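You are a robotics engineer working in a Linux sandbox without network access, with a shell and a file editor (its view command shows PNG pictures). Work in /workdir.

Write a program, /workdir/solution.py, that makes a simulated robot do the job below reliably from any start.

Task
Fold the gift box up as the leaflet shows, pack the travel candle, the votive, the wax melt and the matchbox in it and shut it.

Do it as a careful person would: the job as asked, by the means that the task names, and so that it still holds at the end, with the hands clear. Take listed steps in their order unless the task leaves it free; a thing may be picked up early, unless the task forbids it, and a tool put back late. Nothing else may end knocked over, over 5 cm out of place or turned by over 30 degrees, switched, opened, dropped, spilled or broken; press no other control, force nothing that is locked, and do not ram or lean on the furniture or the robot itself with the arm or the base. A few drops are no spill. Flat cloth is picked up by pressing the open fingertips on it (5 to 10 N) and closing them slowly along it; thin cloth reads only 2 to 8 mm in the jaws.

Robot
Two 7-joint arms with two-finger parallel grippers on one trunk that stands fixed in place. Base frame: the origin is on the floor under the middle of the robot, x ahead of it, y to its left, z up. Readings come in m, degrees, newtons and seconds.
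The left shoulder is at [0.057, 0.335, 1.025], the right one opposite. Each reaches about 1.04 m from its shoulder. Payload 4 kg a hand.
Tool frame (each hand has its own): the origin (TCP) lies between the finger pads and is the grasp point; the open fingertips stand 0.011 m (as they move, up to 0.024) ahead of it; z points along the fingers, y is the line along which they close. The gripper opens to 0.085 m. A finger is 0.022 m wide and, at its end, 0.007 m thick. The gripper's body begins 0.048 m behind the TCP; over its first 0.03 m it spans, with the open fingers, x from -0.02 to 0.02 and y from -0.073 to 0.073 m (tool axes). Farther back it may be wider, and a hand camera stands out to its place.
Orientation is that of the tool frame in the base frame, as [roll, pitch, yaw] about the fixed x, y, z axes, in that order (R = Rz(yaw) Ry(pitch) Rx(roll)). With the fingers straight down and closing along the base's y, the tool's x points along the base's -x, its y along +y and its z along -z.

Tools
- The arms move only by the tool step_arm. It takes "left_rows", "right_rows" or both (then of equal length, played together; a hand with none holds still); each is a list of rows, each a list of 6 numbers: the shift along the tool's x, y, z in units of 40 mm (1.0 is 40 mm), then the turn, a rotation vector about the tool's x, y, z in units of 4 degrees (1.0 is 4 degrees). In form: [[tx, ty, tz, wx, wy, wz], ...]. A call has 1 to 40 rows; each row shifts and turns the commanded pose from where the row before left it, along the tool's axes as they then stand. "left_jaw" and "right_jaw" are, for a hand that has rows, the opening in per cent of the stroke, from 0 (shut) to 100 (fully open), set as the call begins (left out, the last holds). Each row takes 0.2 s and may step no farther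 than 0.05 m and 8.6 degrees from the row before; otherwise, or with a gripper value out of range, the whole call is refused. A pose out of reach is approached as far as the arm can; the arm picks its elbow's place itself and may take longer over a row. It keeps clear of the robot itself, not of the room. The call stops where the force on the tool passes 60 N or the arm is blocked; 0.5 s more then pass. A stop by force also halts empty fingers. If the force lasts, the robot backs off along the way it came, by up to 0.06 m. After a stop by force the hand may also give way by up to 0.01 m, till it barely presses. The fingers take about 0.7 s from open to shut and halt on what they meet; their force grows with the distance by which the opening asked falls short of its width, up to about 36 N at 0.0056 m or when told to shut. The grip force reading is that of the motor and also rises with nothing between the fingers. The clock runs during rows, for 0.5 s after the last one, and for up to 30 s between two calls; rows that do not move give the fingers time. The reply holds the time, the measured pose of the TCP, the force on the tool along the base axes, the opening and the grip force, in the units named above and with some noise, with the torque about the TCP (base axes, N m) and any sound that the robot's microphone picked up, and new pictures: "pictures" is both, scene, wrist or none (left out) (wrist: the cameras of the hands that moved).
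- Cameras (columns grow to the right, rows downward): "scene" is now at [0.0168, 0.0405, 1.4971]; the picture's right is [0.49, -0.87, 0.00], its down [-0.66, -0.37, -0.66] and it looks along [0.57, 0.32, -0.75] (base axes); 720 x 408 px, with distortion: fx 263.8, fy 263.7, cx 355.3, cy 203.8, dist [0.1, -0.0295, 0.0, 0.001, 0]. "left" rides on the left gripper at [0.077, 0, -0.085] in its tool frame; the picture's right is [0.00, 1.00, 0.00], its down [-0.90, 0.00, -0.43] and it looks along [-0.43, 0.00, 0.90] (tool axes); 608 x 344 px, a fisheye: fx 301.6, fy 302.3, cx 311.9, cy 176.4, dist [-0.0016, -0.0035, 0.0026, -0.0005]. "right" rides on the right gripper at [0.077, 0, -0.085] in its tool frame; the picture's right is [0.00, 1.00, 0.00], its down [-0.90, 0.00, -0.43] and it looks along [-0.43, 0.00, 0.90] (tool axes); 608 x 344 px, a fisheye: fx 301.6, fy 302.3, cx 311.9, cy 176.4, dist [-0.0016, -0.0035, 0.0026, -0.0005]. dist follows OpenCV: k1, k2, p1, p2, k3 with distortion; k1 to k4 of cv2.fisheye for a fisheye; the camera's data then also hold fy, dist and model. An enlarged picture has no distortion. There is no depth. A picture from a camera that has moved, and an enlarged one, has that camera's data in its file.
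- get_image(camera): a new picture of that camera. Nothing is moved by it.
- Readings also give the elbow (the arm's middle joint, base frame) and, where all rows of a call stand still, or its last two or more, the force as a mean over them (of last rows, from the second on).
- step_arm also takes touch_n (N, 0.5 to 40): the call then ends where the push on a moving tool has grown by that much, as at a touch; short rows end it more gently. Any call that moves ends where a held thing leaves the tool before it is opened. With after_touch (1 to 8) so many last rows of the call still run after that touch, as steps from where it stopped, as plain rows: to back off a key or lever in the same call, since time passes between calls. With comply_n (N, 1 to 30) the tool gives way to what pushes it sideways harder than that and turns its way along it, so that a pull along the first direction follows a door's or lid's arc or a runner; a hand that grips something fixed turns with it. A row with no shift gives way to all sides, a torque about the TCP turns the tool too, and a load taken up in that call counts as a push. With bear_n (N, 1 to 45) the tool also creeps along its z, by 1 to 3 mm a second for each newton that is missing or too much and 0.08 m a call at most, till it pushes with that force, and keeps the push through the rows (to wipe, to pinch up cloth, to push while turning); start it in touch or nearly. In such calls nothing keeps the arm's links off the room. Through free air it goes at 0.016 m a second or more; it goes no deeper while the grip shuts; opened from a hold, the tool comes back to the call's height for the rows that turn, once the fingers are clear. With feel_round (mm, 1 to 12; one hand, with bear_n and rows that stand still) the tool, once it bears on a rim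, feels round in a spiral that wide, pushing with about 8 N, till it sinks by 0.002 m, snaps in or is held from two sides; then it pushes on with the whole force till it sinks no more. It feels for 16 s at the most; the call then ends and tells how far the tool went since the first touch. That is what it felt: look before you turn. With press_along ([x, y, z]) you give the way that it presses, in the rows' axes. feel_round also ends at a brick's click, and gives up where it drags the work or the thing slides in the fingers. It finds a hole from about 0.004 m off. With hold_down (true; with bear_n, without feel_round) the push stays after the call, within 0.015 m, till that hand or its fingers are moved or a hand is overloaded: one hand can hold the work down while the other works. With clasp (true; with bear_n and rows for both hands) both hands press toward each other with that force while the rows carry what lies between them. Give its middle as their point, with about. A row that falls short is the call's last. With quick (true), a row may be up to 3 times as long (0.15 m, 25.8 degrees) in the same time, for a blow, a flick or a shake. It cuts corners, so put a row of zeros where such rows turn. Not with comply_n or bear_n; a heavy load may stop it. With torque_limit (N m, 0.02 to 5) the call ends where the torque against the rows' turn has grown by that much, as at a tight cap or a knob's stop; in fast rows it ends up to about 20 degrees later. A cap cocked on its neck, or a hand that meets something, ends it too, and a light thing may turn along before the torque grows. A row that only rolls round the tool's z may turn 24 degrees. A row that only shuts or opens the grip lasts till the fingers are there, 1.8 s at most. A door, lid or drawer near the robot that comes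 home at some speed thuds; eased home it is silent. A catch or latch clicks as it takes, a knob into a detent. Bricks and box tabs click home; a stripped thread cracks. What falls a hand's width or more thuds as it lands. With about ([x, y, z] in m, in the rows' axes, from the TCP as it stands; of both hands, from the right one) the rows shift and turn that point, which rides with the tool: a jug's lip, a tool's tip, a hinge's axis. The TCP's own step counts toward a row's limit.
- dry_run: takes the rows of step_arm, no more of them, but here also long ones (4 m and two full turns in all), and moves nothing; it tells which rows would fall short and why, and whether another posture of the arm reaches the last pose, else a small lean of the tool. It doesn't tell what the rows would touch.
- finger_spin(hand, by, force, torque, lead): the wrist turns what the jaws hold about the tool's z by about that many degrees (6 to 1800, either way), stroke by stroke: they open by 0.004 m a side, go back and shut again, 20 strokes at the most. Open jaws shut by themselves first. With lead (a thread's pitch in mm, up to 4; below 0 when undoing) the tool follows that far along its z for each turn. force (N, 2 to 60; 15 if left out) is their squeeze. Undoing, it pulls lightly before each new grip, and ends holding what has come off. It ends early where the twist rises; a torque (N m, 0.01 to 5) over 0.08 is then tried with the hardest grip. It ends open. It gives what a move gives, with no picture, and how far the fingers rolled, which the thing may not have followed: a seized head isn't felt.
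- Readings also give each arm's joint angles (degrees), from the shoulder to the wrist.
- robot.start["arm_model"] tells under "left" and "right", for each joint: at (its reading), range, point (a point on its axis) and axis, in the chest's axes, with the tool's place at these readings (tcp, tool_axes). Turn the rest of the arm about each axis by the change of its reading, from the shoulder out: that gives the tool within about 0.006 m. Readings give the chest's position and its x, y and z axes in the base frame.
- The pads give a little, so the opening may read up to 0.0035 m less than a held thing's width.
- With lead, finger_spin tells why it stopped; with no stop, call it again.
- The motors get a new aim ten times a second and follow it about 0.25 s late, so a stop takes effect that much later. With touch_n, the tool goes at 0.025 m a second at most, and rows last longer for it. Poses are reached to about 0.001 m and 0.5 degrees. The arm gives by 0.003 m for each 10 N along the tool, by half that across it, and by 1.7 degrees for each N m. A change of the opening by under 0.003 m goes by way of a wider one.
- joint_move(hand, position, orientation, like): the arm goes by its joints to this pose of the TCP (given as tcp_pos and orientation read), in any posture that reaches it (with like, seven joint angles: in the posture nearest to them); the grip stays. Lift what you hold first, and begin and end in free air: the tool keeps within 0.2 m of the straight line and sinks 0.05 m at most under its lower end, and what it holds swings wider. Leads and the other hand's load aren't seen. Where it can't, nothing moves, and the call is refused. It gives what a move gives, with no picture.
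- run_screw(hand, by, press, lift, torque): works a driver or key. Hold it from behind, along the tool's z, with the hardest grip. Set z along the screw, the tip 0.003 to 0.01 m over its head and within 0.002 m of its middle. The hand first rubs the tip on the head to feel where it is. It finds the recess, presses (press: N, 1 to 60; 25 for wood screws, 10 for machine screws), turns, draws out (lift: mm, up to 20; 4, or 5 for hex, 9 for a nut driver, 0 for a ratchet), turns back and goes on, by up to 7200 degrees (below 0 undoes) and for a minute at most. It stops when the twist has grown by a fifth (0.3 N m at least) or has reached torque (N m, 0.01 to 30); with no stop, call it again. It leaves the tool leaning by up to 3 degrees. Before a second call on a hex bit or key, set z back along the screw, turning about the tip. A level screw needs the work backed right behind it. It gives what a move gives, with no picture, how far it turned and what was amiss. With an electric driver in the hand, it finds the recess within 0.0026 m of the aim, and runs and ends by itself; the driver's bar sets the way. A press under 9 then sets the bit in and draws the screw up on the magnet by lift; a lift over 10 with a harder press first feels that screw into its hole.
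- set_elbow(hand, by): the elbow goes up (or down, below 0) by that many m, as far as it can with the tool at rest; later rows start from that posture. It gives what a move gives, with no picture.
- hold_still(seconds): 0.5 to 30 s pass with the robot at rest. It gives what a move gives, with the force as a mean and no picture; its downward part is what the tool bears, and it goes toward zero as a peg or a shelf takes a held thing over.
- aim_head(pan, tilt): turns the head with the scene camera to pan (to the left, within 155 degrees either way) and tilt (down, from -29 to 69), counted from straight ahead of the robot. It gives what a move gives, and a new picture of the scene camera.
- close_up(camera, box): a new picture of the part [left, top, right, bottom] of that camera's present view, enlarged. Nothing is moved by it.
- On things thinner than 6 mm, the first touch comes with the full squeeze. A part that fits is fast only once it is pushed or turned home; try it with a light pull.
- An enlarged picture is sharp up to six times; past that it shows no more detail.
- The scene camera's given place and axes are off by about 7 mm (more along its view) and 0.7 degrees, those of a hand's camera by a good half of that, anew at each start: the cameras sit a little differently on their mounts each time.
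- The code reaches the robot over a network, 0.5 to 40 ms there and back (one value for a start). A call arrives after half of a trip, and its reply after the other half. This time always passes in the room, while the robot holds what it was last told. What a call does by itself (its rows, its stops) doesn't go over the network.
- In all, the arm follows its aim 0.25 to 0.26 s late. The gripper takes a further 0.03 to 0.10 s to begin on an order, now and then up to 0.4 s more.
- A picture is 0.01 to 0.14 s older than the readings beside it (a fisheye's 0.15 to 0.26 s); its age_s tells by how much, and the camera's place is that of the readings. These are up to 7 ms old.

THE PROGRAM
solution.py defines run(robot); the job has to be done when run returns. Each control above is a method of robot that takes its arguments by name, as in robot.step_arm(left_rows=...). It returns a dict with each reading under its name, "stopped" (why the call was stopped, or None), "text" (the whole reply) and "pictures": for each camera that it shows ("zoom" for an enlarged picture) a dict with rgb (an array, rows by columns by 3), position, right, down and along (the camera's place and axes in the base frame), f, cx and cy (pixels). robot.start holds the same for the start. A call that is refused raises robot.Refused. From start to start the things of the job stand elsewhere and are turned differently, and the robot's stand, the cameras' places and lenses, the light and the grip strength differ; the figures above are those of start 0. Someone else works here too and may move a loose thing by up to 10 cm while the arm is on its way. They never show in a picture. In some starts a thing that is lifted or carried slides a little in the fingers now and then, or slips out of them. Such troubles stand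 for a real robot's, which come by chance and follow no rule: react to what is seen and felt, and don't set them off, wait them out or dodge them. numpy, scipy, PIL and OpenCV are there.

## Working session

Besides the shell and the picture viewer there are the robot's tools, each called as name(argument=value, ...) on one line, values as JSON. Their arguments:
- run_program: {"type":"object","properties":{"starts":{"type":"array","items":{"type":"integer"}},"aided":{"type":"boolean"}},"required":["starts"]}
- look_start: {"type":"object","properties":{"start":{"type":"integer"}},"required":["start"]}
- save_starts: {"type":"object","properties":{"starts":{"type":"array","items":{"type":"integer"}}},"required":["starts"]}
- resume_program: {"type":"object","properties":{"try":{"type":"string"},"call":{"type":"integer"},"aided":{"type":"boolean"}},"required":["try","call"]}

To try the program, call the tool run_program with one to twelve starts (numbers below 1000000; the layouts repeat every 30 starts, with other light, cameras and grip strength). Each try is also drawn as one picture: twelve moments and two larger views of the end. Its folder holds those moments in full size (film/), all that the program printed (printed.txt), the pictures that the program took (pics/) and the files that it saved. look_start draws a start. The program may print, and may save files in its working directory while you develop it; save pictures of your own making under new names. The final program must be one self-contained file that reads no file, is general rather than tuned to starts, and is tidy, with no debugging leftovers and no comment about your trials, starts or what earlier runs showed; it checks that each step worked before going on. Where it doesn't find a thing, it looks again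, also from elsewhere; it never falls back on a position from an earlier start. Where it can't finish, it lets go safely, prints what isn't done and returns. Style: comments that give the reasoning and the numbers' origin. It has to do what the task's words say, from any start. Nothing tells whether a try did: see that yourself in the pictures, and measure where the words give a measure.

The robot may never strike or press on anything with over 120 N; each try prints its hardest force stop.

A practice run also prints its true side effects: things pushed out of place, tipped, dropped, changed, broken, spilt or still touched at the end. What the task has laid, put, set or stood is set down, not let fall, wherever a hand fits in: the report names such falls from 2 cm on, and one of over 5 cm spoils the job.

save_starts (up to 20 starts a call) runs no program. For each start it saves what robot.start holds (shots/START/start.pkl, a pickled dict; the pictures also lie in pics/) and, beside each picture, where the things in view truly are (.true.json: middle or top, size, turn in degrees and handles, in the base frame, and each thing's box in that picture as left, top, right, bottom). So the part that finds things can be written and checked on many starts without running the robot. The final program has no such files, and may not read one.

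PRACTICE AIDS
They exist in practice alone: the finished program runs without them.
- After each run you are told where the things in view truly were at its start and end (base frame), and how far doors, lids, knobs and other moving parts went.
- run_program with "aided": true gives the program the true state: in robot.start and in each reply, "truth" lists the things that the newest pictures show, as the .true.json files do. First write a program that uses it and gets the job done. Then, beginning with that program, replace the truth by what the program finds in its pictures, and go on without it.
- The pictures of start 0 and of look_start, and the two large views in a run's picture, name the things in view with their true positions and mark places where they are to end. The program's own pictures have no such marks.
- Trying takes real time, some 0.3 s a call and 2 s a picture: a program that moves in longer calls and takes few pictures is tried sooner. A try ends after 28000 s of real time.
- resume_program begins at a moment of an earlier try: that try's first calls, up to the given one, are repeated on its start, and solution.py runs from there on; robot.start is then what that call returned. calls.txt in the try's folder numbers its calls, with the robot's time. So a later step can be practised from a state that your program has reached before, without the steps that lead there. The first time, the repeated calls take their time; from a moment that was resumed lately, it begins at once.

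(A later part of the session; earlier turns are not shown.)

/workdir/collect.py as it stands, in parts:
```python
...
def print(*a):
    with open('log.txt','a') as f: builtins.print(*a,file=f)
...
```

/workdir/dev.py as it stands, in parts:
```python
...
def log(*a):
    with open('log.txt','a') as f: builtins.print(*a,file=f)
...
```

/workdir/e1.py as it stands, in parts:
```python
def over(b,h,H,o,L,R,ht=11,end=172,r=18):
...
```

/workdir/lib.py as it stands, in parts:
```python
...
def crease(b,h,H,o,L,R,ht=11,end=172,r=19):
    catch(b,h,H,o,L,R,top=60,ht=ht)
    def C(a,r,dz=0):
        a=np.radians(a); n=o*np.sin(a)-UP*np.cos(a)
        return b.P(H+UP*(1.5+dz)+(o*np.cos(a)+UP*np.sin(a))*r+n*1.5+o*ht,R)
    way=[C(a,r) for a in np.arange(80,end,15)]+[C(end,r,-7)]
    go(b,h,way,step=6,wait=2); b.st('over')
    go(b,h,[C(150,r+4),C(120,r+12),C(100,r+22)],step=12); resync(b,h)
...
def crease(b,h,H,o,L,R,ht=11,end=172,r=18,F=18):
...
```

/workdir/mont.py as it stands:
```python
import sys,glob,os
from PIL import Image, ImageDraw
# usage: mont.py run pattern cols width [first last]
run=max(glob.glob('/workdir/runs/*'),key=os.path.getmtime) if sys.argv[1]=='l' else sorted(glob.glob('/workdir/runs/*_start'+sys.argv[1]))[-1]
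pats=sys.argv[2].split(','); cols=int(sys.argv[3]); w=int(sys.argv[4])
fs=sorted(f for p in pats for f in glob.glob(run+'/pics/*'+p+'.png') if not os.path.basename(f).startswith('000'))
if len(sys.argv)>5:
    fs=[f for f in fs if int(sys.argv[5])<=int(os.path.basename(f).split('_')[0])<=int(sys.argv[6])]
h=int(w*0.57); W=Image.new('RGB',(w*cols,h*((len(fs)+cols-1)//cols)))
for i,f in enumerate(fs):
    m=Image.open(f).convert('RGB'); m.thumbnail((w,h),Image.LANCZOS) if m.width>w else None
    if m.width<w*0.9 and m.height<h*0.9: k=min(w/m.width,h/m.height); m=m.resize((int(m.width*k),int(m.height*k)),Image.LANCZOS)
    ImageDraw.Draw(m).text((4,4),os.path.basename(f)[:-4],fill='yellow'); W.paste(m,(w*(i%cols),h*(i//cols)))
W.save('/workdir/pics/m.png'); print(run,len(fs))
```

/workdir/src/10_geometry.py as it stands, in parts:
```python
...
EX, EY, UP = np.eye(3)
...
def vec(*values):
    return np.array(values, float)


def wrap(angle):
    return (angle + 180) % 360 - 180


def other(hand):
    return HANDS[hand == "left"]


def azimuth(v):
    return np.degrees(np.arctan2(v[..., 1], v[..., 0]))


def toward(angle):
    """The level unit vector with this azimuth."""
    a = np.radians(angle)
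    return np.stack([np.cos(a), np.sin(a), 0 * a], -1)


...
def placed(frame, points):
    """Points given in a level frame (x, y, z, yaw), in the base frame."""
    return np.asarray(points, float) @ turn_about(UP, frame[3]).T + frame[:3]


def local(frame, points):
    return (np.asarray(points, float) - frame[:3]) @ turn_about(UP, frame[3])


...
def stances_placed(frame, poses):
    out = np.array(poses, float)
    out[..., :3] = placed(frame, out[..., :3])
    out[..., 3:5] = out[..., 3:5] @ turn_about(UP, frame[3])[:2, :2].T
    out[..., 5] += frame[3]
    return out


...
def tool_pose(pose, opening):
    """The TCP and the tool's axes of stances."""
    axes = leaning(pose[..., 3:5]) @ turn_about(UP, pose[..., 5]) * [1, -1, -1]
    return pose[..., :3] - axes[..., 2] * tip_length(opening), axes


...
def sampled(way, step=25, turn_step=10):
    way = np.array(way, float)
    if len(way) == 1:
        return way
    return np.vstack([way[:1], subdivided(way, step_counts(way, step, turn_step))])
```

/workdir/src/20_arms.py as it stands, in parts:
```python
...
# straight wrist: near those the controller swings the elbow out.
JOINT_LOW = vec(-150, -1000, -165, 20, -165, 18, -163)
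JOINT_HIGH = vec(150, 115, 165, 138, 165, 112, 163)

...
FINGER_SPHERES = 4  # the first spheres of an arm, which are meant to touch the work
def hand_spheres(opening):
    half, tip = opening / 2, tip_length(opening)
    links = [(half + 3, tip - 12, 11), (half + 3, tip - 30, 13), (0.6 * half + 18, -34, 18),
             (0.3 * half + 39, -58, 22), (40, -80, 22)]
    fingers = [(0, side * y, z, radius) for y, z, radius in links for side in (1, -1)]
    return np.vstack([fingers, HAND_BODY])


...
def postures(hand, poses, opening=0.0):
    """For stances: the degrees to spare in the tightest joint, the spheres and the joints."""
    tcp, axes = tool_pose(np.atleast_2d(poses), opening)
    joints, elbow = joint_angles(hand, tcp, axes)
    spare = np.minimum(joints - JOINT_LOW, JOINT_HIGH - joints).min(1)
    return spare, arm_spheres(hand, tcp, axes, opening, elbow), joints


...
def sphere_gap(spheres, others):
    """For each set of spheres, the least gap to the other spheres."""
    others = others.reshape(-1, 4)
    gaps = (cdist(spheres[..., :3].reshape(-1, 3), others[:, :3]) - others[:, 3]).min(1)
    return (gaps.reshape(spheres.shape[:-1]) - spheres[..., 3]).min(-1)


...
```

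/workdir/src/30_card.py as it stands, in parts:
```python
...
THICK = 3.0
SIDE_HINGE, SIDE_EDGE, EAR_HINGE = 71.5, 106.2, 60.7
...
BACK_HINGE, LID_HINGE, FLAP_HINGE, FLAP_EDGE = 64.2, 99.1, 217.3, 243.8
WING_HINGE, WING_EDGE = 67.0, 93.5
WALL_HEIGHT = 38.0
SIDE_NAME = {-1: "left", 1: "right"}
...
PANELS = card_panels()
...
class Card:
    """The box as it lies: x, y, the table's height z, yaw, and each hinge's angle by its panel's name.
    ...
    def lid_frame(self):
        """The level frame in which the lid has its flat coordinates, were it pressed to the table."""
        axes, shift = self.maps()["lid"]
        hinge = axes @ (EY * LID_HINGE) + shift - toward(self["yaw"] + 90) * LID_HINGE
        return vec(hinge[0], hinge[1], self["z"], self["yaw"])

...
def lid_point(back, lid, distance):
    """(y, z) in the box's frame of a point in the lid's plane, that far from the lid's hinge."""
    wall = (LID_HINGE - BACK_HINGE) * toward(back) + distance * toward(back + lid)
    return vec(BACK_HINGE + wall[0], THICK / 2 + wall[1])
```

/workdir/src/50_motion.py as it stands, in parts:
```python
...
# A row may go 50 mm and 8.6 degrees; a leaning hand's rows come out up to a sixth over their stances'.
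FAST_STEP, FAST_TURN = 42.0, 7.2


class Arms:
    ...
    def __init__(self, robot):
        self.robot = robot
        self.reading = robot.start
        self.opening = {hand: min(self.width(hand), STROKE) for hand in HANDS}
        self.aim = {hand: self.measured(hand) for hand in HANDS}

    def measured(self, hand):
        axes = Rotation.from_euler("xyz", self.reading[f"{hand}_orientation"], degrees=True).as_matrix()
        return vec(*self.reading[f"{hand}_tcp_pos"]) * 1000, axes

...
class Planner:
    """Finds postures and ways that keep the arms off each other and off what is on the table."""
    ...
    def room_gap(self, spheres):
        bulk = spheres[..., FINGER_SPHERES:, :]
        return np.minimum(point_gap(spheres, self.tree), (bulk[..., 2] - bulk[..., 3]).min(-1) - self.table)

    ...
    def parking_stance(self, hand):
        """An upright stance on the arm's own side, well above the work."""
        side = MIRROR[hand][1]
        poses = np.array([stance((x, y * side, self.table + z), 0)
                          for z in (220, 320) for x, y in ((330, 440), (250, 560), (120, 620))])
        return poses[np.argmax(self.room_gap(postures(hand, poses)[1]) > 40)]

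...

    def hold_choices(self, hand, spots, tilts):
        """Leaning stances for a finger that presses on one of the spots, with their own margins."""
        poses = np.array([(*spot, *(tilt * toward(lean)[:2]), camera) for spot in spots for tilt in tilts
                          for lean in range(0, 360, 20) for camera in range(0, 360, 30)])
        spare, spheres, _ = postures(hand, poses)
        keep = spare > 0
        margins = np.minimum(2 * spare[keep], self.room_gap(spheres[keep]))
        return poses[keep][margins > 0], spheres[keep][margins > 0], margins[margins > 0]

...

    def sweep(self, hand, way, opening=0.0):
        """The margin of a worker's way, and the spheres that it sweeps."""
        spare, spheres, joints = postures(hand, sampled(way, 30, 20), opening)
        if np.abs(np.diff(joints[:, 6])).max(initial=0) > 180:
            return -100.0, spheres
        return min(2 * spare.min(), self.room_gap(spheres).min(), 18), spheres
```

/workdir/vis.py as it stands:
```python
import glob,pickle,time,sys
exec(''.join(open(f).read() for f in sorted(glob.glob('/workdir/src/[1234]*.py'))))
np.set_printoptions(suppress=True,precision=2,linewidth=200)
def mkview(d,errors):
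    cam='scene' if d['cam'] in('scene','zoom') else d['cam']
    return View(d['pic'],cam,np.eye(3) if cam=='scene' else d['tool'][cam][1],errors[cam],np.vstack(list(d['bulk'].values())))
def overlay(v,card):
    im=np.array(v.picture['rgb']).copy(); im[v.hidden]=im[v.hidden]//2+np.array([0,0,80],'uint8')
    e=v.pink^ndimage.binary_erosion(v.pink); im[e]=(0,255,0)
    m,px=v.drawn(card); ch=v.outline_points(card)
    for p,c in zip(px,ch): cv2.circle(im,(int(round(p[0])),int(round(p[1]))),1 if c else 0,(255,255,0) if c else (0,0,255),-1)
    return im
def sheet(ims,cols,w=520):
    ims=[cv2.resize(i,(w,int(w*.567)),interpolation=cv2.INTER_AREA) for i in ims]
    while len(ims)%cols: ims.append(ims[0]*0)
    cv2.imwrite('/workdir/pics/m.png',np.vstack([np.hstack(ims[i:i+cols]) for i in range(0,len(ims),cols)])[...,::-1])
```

```bash
cd /workdir; ./L 1 | cut -c1-230; python3 mont.py 1 right 6 266 160 999
```

```text
/workdir/runs/042_start1
18 [0.3] [[-52.1  33.4  -0.  120.   43.3  18.3  95.5]] [35.]
held [-23.9 -63.   36.6] [-1.7 -2.8 17.2] [ 14.9 228.6  81. ] [ 0.1 -0.  -0. ] x=451 y=-6 yaw=-98 base=0 lid=20 flap=84 LW=82 RW=79 LS=89 RS=89 []
[195.  66.   0.] [-23.7 -63.   36.6] [-1.8 -2.5 19.9] [ 15.1 194.3  66.3] [-0.   3.2  0.8] x=451 y=-6 yaw=-98 base=0 lid=41 flap=84 LW=82 RW=79 LS=89 RS=89 []
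[164.  97.   0.] [-23.6 -63.   36.6] [-2.5 -3.6 20.5] [ 14.2 164.3  97.2] [-0.2  1.8 -0.2] x=451 y=-6 yaw=-98 base=0 lid=52 flap=84 LW=82 RW=79 LS=89 RS=89 []
[121. 122.   0.] [-23.6 -63.6  36.6] [-2.1 -3.6 19.8] [ 15.1 119.6 122.6] [ 0.4  0.9 -0.5] x=451 y=-7 yaw=-99 base=-1 lid=70 flap=84 LW=82 RW=79 LS=89 RS=89 []
[ 76. 132.   0.] [-23.5 -62.7  36.6] [-2.9 -2.1 20.8] [ 15.   75.7 132.7] [-0.6 -0.8 -0.1] x=451 y=-7 yaw=-99 base=0 lid=36 flap=84 RW=79 LS=89 RS=89 []
[ 42. 130.   0.] [-23.4 -62.6  36.6] [-1.9 -2.  20.1] [ 14.8  41.5 131.3] [-0.8 -0.1 -0.3] x=451 y=-7 yaw=-99 base=0 back=-0 lid=36 RW=79 LS=89 RS=89 []
[ 14. 119.   0.] [-23.4 -62.5  36.6] [-2.3 -2.5 19.8] [ 15.5  13.2 119.6] [-0.9  0.7  0.6] x=452 y=-7 yaw=-99 base=0 back=-0 lid=36 RW=79 LS=89 RS=89 []
[ 3. 99.  5.] [-23.3 -62.5  36.6] [-2.3 -2.3 19.7] [14.5  2.2 99.5] [0.  0.4 0.4] x=452 y=-7 yaw=-99 base=0 back=-0 lid=36 RW=79 LS=89 RS=89 []
[ 5. 83. 10.] [-23.3 -62.5  36.6] [-2.2 -2.3 20.3] [14.9  3.5 82.5] [ 0.7  0.1 -0.3] x=452 y=-7 yaw=-99 base=0 back=-0 RW=79 LS=89 RS=89 []
[10. 68. 14.] [-23.3 -62.5  36.6] [-1.3 -1.7 20. ] [14.8  8.3 68. ] [0.7 0.4 0.8] x=452 y=-7 yaw=-99 base=0 back=-0 lid=36 LS=89 RS=89 []
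[14. 58. 15.] [-23.2 -62.4  36.6] [-1.3 -2.2 19.9] [14.9 12.2 57.5] [-0.1 -0.6  0.2] x=452 y=-7 yaw=-99 base=0 back=-0 lid=36 LS=89 RS=89 []
[16. 50. 15.] [-23.2 -62.4  36.6] [-2.2 -1.4 20.1] [15.3 15.  50.5] [-0.1  0.3  0. ] x=452 y=-7 yaw=-99 base=0 back=-0 lid=36 LS=89 RS=89 []
[16. 44. 15.] [-23.2 -62.4  36.6] [-1.9 -2.6 20.3] [13.9 14.5 44.8] [ 0.4  0.3 -0.1] x=452 y=-7 yaw=-99 base=0 back=-0 LS=89 RS=89 []
[15. 40. 15.] [-23.2 -62.4  36.6] [-1.7 -2.1 19.6] [14.8 14.6 40.7] [-0.2 -0.3  0. ] x=452 y=-7 yaw=-99 base=0 back=-0 LS=89 RS=89 []
off [-25.7 -63.8  55.5] [0.5 0.9 0.2] [14.7 14.7 40. ] [ 0.  -1.   0.1] x=452 y=-7 yaw=-99 base=0 back=-0 LS=89 RS=89 []
pressed [-24.8 -63.9  55.4] [ 0.6  1.1 -0.2] [14.7 15.  30.7] [-0.2 -0.   0.4] x=452 y=-7 yaw=-99 base=0 back=-0 LS=89 RS=89 []
free [-24.7 -63.8  55.5] [0.4 0.5 0.5] [14.3 15.3 70.9] [0.1 0.3 0.9] x=452 y=-7 yaw=-99 base=0 back=-0 LS=89 RS=89 []
/workdir/runs/042_start1 17
```

View /workdir/pics/m.png

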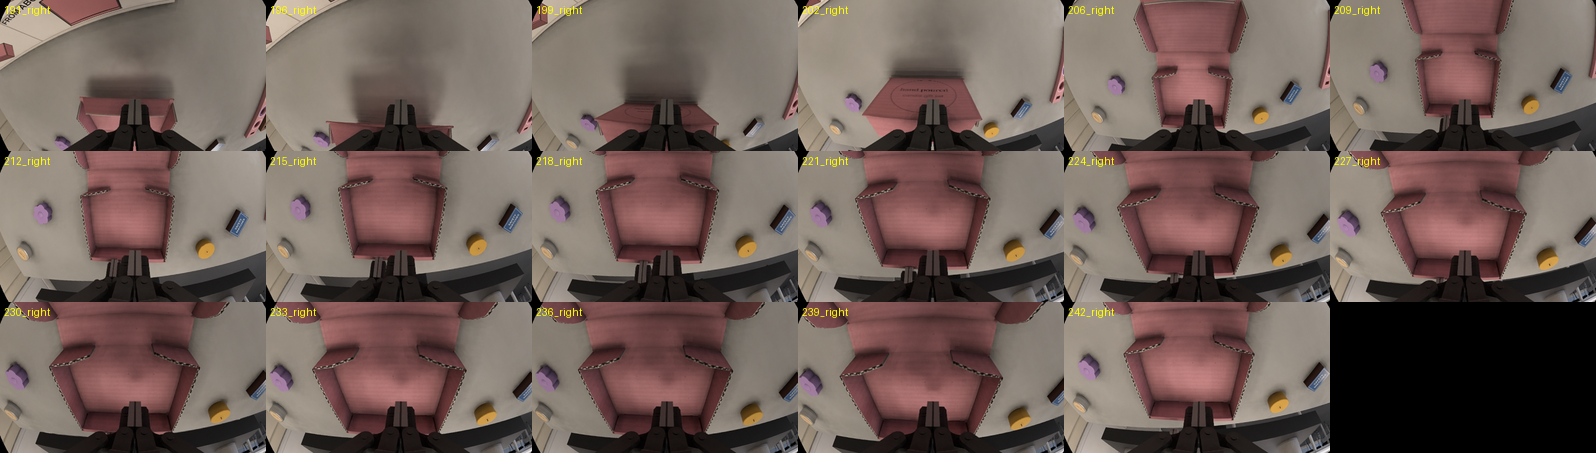

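```bash
cd /workdir; python3 - <<'E'
import re
p='src/20_arms.py'; s=open(p).read()
s=s.replace("JOINT_LOW = vec(-150, -1000, -165, 20, -165, 18, -163)\nJOINT_HIGH = vec(150, 115,","JOINT_LOW = vec(-120, 8, -165, 20, -165, 16, -163)\nJOINT_HIGH = vec(120, 115,")
open(p,'w').write(s)
p='src/50_motion.py'; s=open(p).read()
s=s.replace("""        self.reading = robot.start
""","""        self.reading = robot.start
        self.offset = {hand: np.zeros(3) for hand in HANDS}  # what each arm's readings are off by
""")
s=s.replace("""_tcp_pos"]) * 1000, axes""","""_tcp_pos"]) * 1000 + self.offset[hand], axes""")
s=s.replace("""        poses = np.array([stance((x, y * side, self.table + z), 0)
                          for z in (220, 320) for x, y in ((330, 440), (250, 560), (120, 620))])
""","""        poses = np.array([stance((x, y * side, self.table + z), 0)
                          for z in (220, 320) for x, y in ((400, 470), (340, 600), (200, 700))])
""")
a=s.index("    def hold_choices"); 
s=s[:a]+'''    def sweep(self, hand, way, opening=0.0):
        """The margin of a worker's way, and the spheres that it sweeps.

        A margin counts mm of clearance or half degrees at a joint, whichever are fewer.
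        """
        spare, spheres, joints = postures(hand, sampled(way, 35, 25), opening)
        if spare.min() < -20 or np.abs(np.diff(joints[:, 6])).max(initial=0) > 180:
            return HOPELESS, spheres
        return min(2 * spare.min(), self.room_gap(spheres).min(), AMPLE), spheres

    def best_stance(self, hand, poses, busy, opening=0.0):
        """The margin and the best of some stances beside the spheres of the other arm."""
        spare, spheres, _ = postures(hand, poses, opening)
        # Of equally free stances: the most upright, which slips least, and the nearest.
        change = wrap(poses[:, 3:] - self.arms.stance(hand)[3:])
        effort = 0.08 * np.linalg.norm(poses[:, 3:5], axis=1) + 0.01 * np.linalg.norm(change, axis=1)
        margins = np.minimum(2 * spare, AMPLE)
        order = np.argsort(effort - margins)
        best, best_score = order[0], -np.inf
        for part in np.array_split(order, len(order) // 40 + 1):
            if margins[part[0]] - effort[part[0]] <= best_score:
                break
            gaps = np.minimum(self.room_gap(spheres[part]), sphere_gap(spheres[part], busy) - 5)
            margins[part] = np.minimum(margins[part], gaps)
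            pick = part[np.argmax(margins[part] - effort[part])]
            if margins[pick] - effort[pick] > best_score:
                best, best_score = pick, margins[pick] - effort[pick]
        return margins[best], poses[best]
'''
s=s.replace("FAST_STEP, FAST_TURN = 42.0, 7.2\n","FAST_STEP, FAST_TURN = 42.0, 7.2\nAMPLE, HOPELESS = 16.0, -100.0  # margins beyond which more, or less, makes no difference\n")
open(p,'w').write(s)
E
cat > src/60_folds.py <<'E'
# ---------------------------------------------------------------------------------------------
# The folds as ways of the fingertips
# ---------------------------------------------------------------------------------------------
# A crease springs back by about half of its deepest bend, so a panel that is to stand upright is
# first laid right over. Shut fingers are 22 mm wide on their flat sides, and 14 mm thick at the
# bevelled end. The flat side lifts a cut edge by friction; the bevel would press it down.

HALF_WIDTH, HALF_THICK = 11.0, 7.0
HOVER = 70.0  # the fingertips' height between steps, well over the 38 mm walls


def profile(points, camera, x=0.0, tilt=0.0):
    """Stances from (y, z) points in one upright plane; the hand leans toward +y."""
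    return stances([(x, y, z) for y, z in points], camera, tilt, 90)


def pressing_stances(spots, tilts, leans=range(0, 360, 20), cameras=range(0, 360, 30)):
    """Stances in which the lowest corner or edge of the shut fingertips is on one of the spots."""
    poses = np.array([stance(*choice) for choice in itertools.product(spots, cameras, tilts, leans)])
    axes = tool_pose(poses, 0)[1]
    poses[:, :3] += (axes[:, :, :2] * (np.tanh(6 * axes[:, 2:, :2]) * (HALF_WIDTH, HALF_THICK))).sum(2)
    return poses


def clear_of_card(poses, states, names):
    """Those stances whose hand stays off the named panels in all of these states."""
    points = np.vstack([Card(dict(state, x=0, y=0, z=0, yaw=0)).points(names) for state in states])
    tcp, axes = tool_pose(poses, 0)
    model = hand_spheres(0)
    centres = tcp[:, None] + model[:, :3] @ axes.transpose(0, 2, 1)
    gaps = cKDTree(points[points[:, 2] > 8]).query(centres)[0] - model[:, 3]
    return poses[(gaps.min(1) > 4) & ((centres[:, :, 2] - model[:, 3])[:, FINGER_SPHERES:].min(1) > 20)]


SIDES_UP = {f"{side} side": 90 for side in SIDE_NAME.values()}
EARS_IN = {name: 90 for name in PANELS if name.endswith("ear")}
TRAY = {**SIDES_UP, **EARS_IN, "front": 90, "top": 87, "inner": 92}
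LID_READY = {**TRAY, "flap": 88, "left wing": 88, "right wing": 88}
LID_PANELS = ("back", "lid", "flap", "left wing", "right wing")


class Fold:
    """A step for two hands, in the box's frame.

    ways are the worker's whole ways, by the azimuth of its camera. holds are the stances from which
    the other hand can hold the card down. presses are that hand's second stances, if it needs any.
    """

    opening = 0.0
    force = 28.0  # the holder's push; with the table's friction it outweighs the worker's 18 N
    presses = None

    def frame(self, card):
        return card.frame()

    def plan(self, planner, frame):
        """The margin, the worker, its camera's azimuth and the holder's stance that suit best."""
        best = (HOPELESS, None, None, None)
        sweeps = [(*planner.sweep(hand, stances_placed(frame, way), self.opening), hand, camera)
                  for hand in HANDS for camera, way in self.ways.items()]
        for margin, busy, hand, camera in sorted(sweeps, key=lambda sweep: -sweep[0]):
            if margin > best[0]:
                beside, hold = planner.best_stance(other(hand), stances_placed(frame, self.holds), busy)
                margin = min(margin, beside)
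            if margin > best[0] and self.presses is not None:
                margin = min(margin, planner.best_stance(other(hand), stances_placed(frame, self.presses), busy[-1])[0])
            if margin > best[0]:
                best = (margin, hand, camera, hold)
        return best


class Crease(Fold):
    """Lift a panel by its edge, get under it and lay it right over."""

    def __init__(self, name, length, push, spots, state):
        self.name, self.length, self.push = name, length, push
        _, hinge, axis, outline = PANELS[name]
        self.outward = np.cross(UP, axis)
        middle = hinge + axis * ((outline.mean(0) - hinge) @ axis)
        self.edge = vec(*middle[:2], 0, azimuth(self.outward) - 90)
        # The finger's inner corner runs round the hinge on the panel's outer face, at 0.7 of its length.
        self.radius = 0.7 * length
        self.back_off = [(length + 4, 18), (length + 0.7 * push + 4, 6)]
        self.under = [(length + 2, 3), (length - 4, 5), (0.55 * length, 0.42 * length), (0.2 * length, 0.58 * length)]
        self.over = [self.on_face(angle, self.radius) for angle in (100, 115, 130, 145, 160, 170)]
        self.away = [self.on_face(angle, self.radius + more) for angle, more in ((150, 4), (120, 12), (100, 22))]
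        self.hover = (length + 5, HOVER)
        points = [self.hover, (length + 20, 0), self.over[2], self.over[-1]]
        self.ways = {self.edge[3] + side: self.stances(points, self.edge[3] + side) for side in (90, -90)}
        states = [{**state, name: angle} for angle in (90, 130, 170)]
        self.holds = clear_of_card(pressing_stances(spots, (20, 28, 36)), states, PANELS)

    def frame(self, card):
        return card.lid_frame() if self.name in LID_PANELS else card.frame()

    def on_face(self, angle, radius):
        return (radius * toward(angle) + THICK / 2 * toward(angle - 90))[:2] + (0, THICK / 2)

    def stances(self, corners, camera):
        """From places of the finger's inner corner, as distances out from the hinge and up."""
        return stances(placed(self.edge, [(0, out + HALF_WIDTH, z) for out, z in corners]), camera)


def side_crease(sx):
    return Crease(f"{SIDE_NAME[sx]} side", SIDE_EDGE - SIDE_HINGE, 14, [(-30 * sx, y, THICK) for y in (-25, 0, 25)], SIDES_UP)


def wing_crease(sx):
    return Crease(f"{SIDE_NAME[sx]} wing", WING_EDGE - WING_HINGE, 18, [(-25 * sx, y, THICK) for y in (140, 170)], LID_READY)


def flap_crease():
    return Crease("flap", FLAP_EDGE - FLAP_HINGE, 18, [(x, 140, THICK) for x in (-25, 0, 25)], TRAY)


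class Ears(Fold):
    """Sweep the two ears of one standing side wall round to lie along its inside."""

    def __init__(self, sx):
        self.sx = sx
        self.names = {sy: f"{SIDE_NAME[sx]} {end} ear" for sy, end in ((-1, "front"), (1, "back"))}
        outline = [(115, 0, HOVER), (115, 58, 8), (74, 97, 7), (38, 60, 10), (38, 0, 10)]
        points = [(sx * x, sy * y, z) for sy in (-1, 1) for x, y, z in outline]
        self.ways = {camera: stances(points, camera) for camera in (-90, 90)}
        holds = pressing_stances([(-32 * sx, 0, THICK)], (20, 28, 36))
        self.holds = clear_of_card(holds, [{**SIDES_UP, **EARS_IN}], PANELS)

    def sweep(self, sy):
        """An arc of 36 mm round the ear's hinge, 7 to 10 mm up so that it clears the flat card."""
        angles = vec(-68, -48, -30, -14, 0, 11, 22, 35, 50, 68, 86, 104, 122, 138)
        radii = np.interp(angles, (-68, -48, 0, 35), (39, 36, 35.5, 37))
        arc = vec(74, EAR_HINGE, 0) + radii[:, None] * toward(90 + angles) + np.outer(np.interp(angles, (22, 68), (7, 10)), UP)
        return arc * (self.sx, sy, 1)


class Front(Fold):
    """Raise the front wall, roll the inner wall over it, pinch the two together and press the tabs home."""

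    opening = 8.0
    # Places of the finger's inner corner. The inner wall is lifted first and then pushed on, which
    # raises the front wall too and ends with the inner wall hanging into the box.
    back_off = [(-133, 32), (-148, 20), (-148, 5)]
    roll = [(-132, 5), (-125, 15), (-114, 31), (-100, 44), (-88, 51), (-73, 56), (-58, 57), (-45, 54),
            (-40, 48), (-38, 42), (-38, 37)]

    def __init__(self):
        points = [(-150, HOVER), (-160, 5), (-100, 50), (-49, 37)]
        # The hand rolls with its flat side and then turns a quarter, to close across the wall.
        self.ways = {(camera, camera + quarter): np.vstack([profile(points, camera), profile([(-47, 37), (-60, 12)], camera + quarter)])
                     for camera in (-90, 90) for quarter in (90, -90)}
        spots = [(x, y, THICK) for x, y in ((-18, 36), (0, 38), (18, 36))]
        self.holds = clear_of_card(pressing_stances(spots, (20, 28, 36)), [TRAY], PANELS)
        self.presses = np.vstack([pressing_stances([(54 * sx, -60, WALL_HEIGHT)], (28, 36), 90 - 90 * sx + vec(-40, -20, 0, 20, 40))
                                  for sx in (-1, 1)])


class Back(Fold):
    """Raise the back wall by the flap. Only a pull bends its crease rather than the lid's."""

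    opening = 20.0
    pull = [(25, 40), (45, 30), (68, 23), (84, 14)]  # angles of the back wall and of the lid
    lay_back = [(65, 12), (45, 11), (20, 10), (0, 0)]

    def __init__(self):
        points = [(FLAP_EDGE + 12, HOVER), (FLAP_EDGE + 12, 0)] + [self.held(*angles) for angles in self.pull]
        self.ways = {camera: profile(points, camera) for camera in (0, 180)}
        states = [{**TRAY, "back": back, "lid": lid} for back, lid in ((10, 60), (45, 35), (70, 28), (88, 18))]
        spots = [(x, y, THICK) for x in (-25, 0, 25) for y in (-12, 8)]
        self.holds = clear_of_card(pressing_stances(spots, (20, 28, 36)), states, PANELS)

    @staticmethod
    def held(back, lid):
        """The fingertips' place while they hold the upright flap 8 mm from its crease."""
        return lid_point(back, lid, FLAP_HINGE - LID_HINGE) + (0, 8)


class Shut(Fold):
    """Push the lid over from behind, while the other hand stands on the front wall as a shoehorn."""

    force = 20.0
    TILT = 40

    def __init__(self):
        points = [(245, HOVER), (245, 12), (215, 12), (170, 90), (100, 125), (25, 100), (15, 40)]
        self.ways = {camera: profile(points, camera, tilt=self.TILT) for camera in (-90,)}
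        self.holds = np.array([stance((x, -64, WALL_HEIGHT), -90, tilt, lean)
                               for x in (-25, 0, 25) for tilt, lean in ((18, -90), (22, -120), (22, -60))])
E
cat > t4.py <<'E'
import glob,time
exec(''.join(open(f).read() for f in sorted(glob.glob('/workdir/src/[12356]0*.py'))))
np.set_printoptions(suppress=True,precision=0,linewidth=250)
class A:
    def stance(s,h): return np.zeros(6)
t=time.time()
folds=dict(sh=Shut(),fr=Front(),bk=Back(),sR=side_crease(1),sL=side_crease(-1),eR=Ears(1),eL=Ears(-1),fl=flap_crease(),wR=wing_crease(1),wL=wing_crease(-1))
print(time.time()-t,{k:len(f.holds) for k,f in folds.items()})
pl=Planner(A(),740,np.zeros((1,3)))
t=time.time();n=0
for yaw in (0,30,60,90,-30,-60):
  print('yaw',yaw,'(lid toward',yaw+90,')')
  for x in (380,450,520,590):
    row=[]
    for y in (-330,-220,-110,0,110):
        fr=vec(x,y,740,yaw); m=(99,'')
        for k,f in folds.items():
            m=min(m,(round(f.plan(pl,fr)[0]),k)); n+=1
            if m[0]<-5: break
        row.append(f'{m[0]:4d} {m[1]}')
    print(x,' '.join(row))
print((time.time()-t)/n)
E
python3 t4.py
```

```text
0.7958149909973145 {'sh': 9, 'fr': 1682, 'bk': 593, 'sR': 1642, 'sL': 1642, 'eR': 530, 'eL': 530, 'fl': 1910, 'wR': 1229, 'wL': 1229}
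yaw 0 (lid toward 90 )
380  -27 eL  -15 sh  -22 sh  -16 sh   -7 sh
450  -19 sL   -4 eL   -2 eL   -2 eL   -2 eL
520  -38 eL  -13 eL   -2 eL   -9 eL   -2 eL
590  -40 bk  -37 eL  -13 eL  -40 sR  -13 eL
yaw 30 (lid toward 120 )
380  -59 sh  -96 sh -100 sh -100 sh  -62 sh
450  -34 sh  -77 sh  -59 sh -100 sh  -46 sh
520  -27 sh  -55 sh  -60 sh -100 sh  -44 sh
590  -12 sh  -21 sh  -31 sh  -29 sh   -9 sh
yaw 60 (lid toward 150 )
380  -12 sL  -15 sh  -12 eL    2 sh  -64 sh
450  -31 bk  -20 sh  -40 sh  -26 sh  -97 sh
520  -40 bk  -19 sh  -40 sh  -53 sh  -92 sh
590  -40 fr  -14 sh  -40 sh  -81 sh  -97 sh
yaw 90 (lid toward 180 )
380  -53 sh  -23 eL  -10 eL   -9 sh  -10 eR
450  -83 sh   -7 sh  -16 wL  -14 sh  -16 wR
520  -93 sh  -10 sh    3 wL  -14 sh    3 wR
590  -91 sh  -15 sh   -6 fr  -40 sh   -6 fr
yaw -30 (lid toward 60 )
380  -10 fr  -20 fr  -15 fr    0 fr   -8 eL
450  -40 eL    0 fr    3 fr    4 fr    1 fr
520  -40 sh    0 bk    2 fr    4 fr    3 eR
590  -40 sh  -40 sh  -40 sh  -40 sh  -40 sh
yaw -60 (lid toward 30 )
380  -40 sh  -40 sh  -40 sh   -4 sh  -12 eL
450  -40 sh  -40 sh  -40 sh  -40 sh  -40 sh
520  -40 sh  -40 sh  -40 sh  -40 sh  -40 sh
590  -40 sh  -40 sh  -40 sh  -40 sh  -40 sh
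0.06293530510243586
```

```bash
cd /workdir; cat > t5.py <<'E'
import glob,time,sys
exec(''.join(open(f).read() for f in sorted(glob.glob('/workdir/src/[12356]0*.py'))))
np.set_printoptions(suppress=True,precision=0,linewidth=250)
class A:
    def stance(s,h): return np.zeros(6)
folds=dict(sh=Shut(),fr=Front(),bk=Back(),sR=side_crease(1),sL=side_crease(-1),eR=Ears(1),eL=Ears(-1),fl=flap_crease(),wR=wing_crease(1),wL=wing_crease(-1))
pl=Planner(A(),740,np.zeros((1,3)))
for fr in (vec(470,-50,740,0),vec(470,0,740,-30),vec(456,-12,740,-96)):
    print(fr)
    for k,f in folds.items():
        m,h,c,hold=f.plan(pl,fr)
        if h is None: print(k,m); continue
        mw,busy=pl.sweep(h,stances_placed(fr,f.ways[c]),f.opening); sp,sph,q=postures(other(h),hold)
        g=cdist(sph[0,:,:3],busy.reshape(-1,4)[:,:3])-sph[0,:,3:]-busy.reshape(-1,4)[:,3]; i,j=np.unravel_index(g.argmin(),g.shape)
        print(f'{k} {m:.0f} {h} cam {c} worker {mw:.0f} holder spare {sp[0]:.0f} gap {g.min():.0f} ({i},{j%busy.shape[1]}) tilt {np.hypot(*hold[3:5]):.0f} lean {wrap(azimuth(hold[3:5])-fr[3]):.0f} cam {wrap(hold[5]-fr[3]):.0f}',q[0],local(fr,hold[:3]))
E
python3 t5.py
```

```text
[470. -50. 740.   0.]
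sh 16 left cam -90 worker 16 holder spare 14 gap 54 (15,16) tilt 18 lean -90 cam -90 [-17.  36.  -0. 114. -37.  30. -75.] [-25. -64.  38.]
fr 4 right cam (-90, 0) worker 16 holder spare 18 gap 21 (6,7) tilt 28 lean 80 cam 60 [-26.  47.   0. 103. -53.  34. -40.] [-19.  25.   9.]
bk 16 left cam 0 worker 16 holder spare 15 gap 26 (13,6) tilt 20 lean -80 cam 0 [-23.  42.  -0. 109. -41.  31.  14.] [-29.  -6.   5.]
sR 16 left cam 0.0 worker 16 holder spare 17 gap 27 (6,15) tilt 28 lean 160 cam 30 [-56.  45.   0. 109.  57.  33. -77.] [-19.  25.   9.]
sL 16 left cam 180.0 worker 16 holder spare 24 gap 22 (9,15) tilt 28 lean -80 cam 0 [-14.  48.   0. 101. -47.  40.  25.] [ 25. -19.   7.]
eR 16 left cam -90 worker 16 holder spare 11 gap 21 (15,8) tilt 36 lean -180 cam -180 [-56.  44.  -0. 127. 111.  32.  15.] [-23.   0.   9.]
eL -2 left cam -90 worker 16 holder spare 38 gap 3 (15,9) tilt 36 lean -40 cam 0 [-16.  61.  -0.  70. -30.  74.  -0.] [23.  5. 10.]
fl 16 left cam 90.0 worker 16 holder spare 35 gap 28 (7,6) tilt 36 lean -40 cam -30 [-28.  67.   0.  55. -34.  76. -44.] [ 19. 147.  10.]
wR 16 left cam 0.0 worker 16 holder spare 33 gap 23 (6,15) tilt 28 lean 160 cam 30 [-64.  55.  -0.  80.  39.  49. -61.] [-14. 170.   9.]
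wL 16 right cam 180.0 worker 16 holder spare 46 gap 28 (15,15) tilt 28 lean 40 cam 0 [-12.  54.  -0.  82. -24.  64.   2.] [ 15. 164.   9.]
[470.   0. 740. -30.]
sh 16 left cam -90 worker 16 holder spare 11 gap 54 (15,16) tilt 22 lean -60 cam -90 [ -25.   36.    0.  116.  -49.   27. -101.] [-25. -64.  38.]
fr 4 right cam (90, 0) worker 16 holder spare 21 gap 14 (8,16) tilt 36 lean 120 cam 0 [-14.  47.   0. 110. -73.  37.  81.] [-9. 31. 10.]
bk 16 left cam 0 worker 16 holder spare 14 gap 35 (13,6) tilt 20 lean -60 cam 30 [-26.  45.  -0. 101. -38.  30.   7.] [22. -6.  5.]
sR 16 left cam 0.0 worker 16 holder spare 14 gap 22 (6,15) tilt 28 lean -160 cam 60 [-57.  45.   0. 107.  59.  30. -80.] [-20.   5.   9.]
sL 16 right cam 180.0 worker 16 holder spare 44 gap 22 (8,15) tilt 28 lean 80 cam 0 [-21.  57.   0.  76. -31.  60.  27.] [25. 19.  7.]
eR 12 right cam 90 worker 16 holder spare 12 gap 17 (15,9) tilt 36 lean -160 cam -180 [-55.  44.  -0. 126. 122.  29.  35.] [-23.   5.  10.]
eL 16 left cam -90 worker 16 holder spare 31 gap 21 (15,9) tilt 36 lean 0 cam 0 [-21.  65.   0.  59. -27.  81. -40.] [23. -0.  9.]
fl 16 left cam 90.0 worker 16 holder spare 23 gap 33 (7,6) tilt 36 lean -60 cam -30 [-27.  57.   0.  81. -57.  39. -42.] [ 20. 149.  11.]
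wR 16 left cam 0.0 worker 16 holder spare 13 gap 23 (6,15) tilt 36 lean -140 cam 60 [-58.  55.   0.  86.  65.  29. -84.] [-16. 175.  10.]
wL 8 right cam 180.0 worker 16 holder spare 47 gap 13 (15,15) tilt 36 lean 100 cam 60 [ -2.  58.  -0.  77. -39.  63.  -9.] [ 25. 160.  10.]
[456. -12. 740. -96.]
sh -40 right cam -90 worker -40 holder spare 9 gap 54 (15,16) tilt 18 lean -90 cam -90 [-57.  37.  -0. 111.  35.  25.  98.] [ 25. -64.  38.]
fr 4 right cam (90, 0) worker 16 holder spare 26 gap 14 (9,16) tilt 36 lean 120 cam -180 [-23.  68.  -0.  53. -26.  86. -99.] [-9. 31. 10.]
bk 0 right cam 0 worker 0 holder spare 12 gap 31 (13,6) tilt 20 lean -80 cam 30 [-54.  45.   0. 102.  38.  28. -22.] [28. -3.  6.]
sR 16 right cam 0.0 worker 16 holder spare 39 gap 22 (6,7) tilt 28 lean 120 cam 90 [-25.  60.   0.  67. -22.  73.  -9.] [-25.  15.   9.]
sL 16 left cam 180.0 worker 16 holder spare 48 gap 22 (7,6) tilt 28 lean 60 cam 90 [-21.  56.   0.  78. -26.  64. -12.] [25. 15.  9.]
eR 16 right cam -90 worker 16 holder spare 22 gap 21 (15,8) tilt 36 lean -180 cam -180 [-17.  48.   0. 108. -69.  38. -40.] [-23.   0.   9.]
eL 16 left cam 90 worker 16 holder spare 17 gap 21 (15,8) tilt 36 lean 0 cam 0 [-16.  45.   0. 118. -88.  33. -29.] [23. -0.  9.]
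fl -20 right cam 90.0 worker -20 holder spare 17 gap 23 (6,7) tilt 36 lean -160 cam -150 [-18.  53.   0.  92. -68.  33. -73.] [-16. 141.  10.]
wR 16 right cam 0.0 worker 16 holder spare 32 gap 31 (6,15) tilt 28 lean 160 cam 120 [-18.  67.  -0.  52. -30.  69. -29.] [-15. 165.   9.]
wL 16 left cam 180.0 worker 16 holder spare 8 gap 22 (7,15) tilt 28 lean -20 cam 120 [-18.  49.  -0.  97. -56.  24.  56.] [ 15. 145.   9.]
```

```bash
cd /workdir; grep -h -i -m3 'SOUND' runs/027_start1/log.txt runs/026_start1/log.txt | cut -c1-300 | head -4; grep -h -B1 -A1 -i 'click' runs/027_start1/log.txt | cut -c1-400 | head -8; python3 - <<'E'
import pickle
s=pickle.load(open('shots/1/start.pkl','rb')); print([k for k in s]); print([k for k in s['pictures']['scene']])
E
cat > t6.py <<'E'
from vis import *
D=pickle.load(open('runs/039_start20/data.pkl','rb')); errors={c:np.zeros(8) for c in('scene','left','right')}
v=mkview(D[3],errors); z=mkview(D[4],errors)
def st(view): return np.hypot(*(cv2.Sobel(np.log(view.smooth), -1, dx, 1 - dx) for dx in (0, 1))).max(2) / 8
ims=[]
for w in (v,z):
    s=st(w); im=np.array(w.picture['rgb']).copy(); im[s>0.012]=(0,0,255); im[s>0.022]=(255,0,0); ims+=[np.array(w.picture['rgb']),im]
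sheet(ims,2,720)
E
python3 t6.py
```

```text
  SOUND heard: click, click
[27]  BW=0 FW=90 IW=102 LBE=85 LFE=90 LS=88 RBE=81 RFE=90 RS=88 WT=78 | box [0. 0. 1.] yaw -96.0 tilt 0
  SOUND heard: click, click
, 71.9, -77.5, 100.3, 73.8, 74.7, 163.3]
--
head pan, tilt: [-0.8, 60.6]
heard: click, click
[28] press L [-52.3 -56.7  39.5] [-3.2 -2.4 23.6] R [  0.3 -60.5  12.5] [0.9 1.4 0. ]
['stopped', 'text', 'time', 'left_tcp_pos', 'left_orientation', 'left_wrist_force', 'left_moment', 'left_gripper_width', 'left_gripper_force', 'left_joint angles', 'left_elbow', 'right_tcp_pos', 'right_orientation', 'right_wrist_force', 'right_moment', 'right_gripper_width', 'right_gripper_force', 'right_joint angles', 'right_elbow', 'chest position', 'chest axes', 'head pan, tilt', 'pictures', 'arm_model']
['position', 'right', 'down', 'along', 'f', 'cx', 'cy', 'fy', 'dist', 'model', 'age_s', 'rgb']
```

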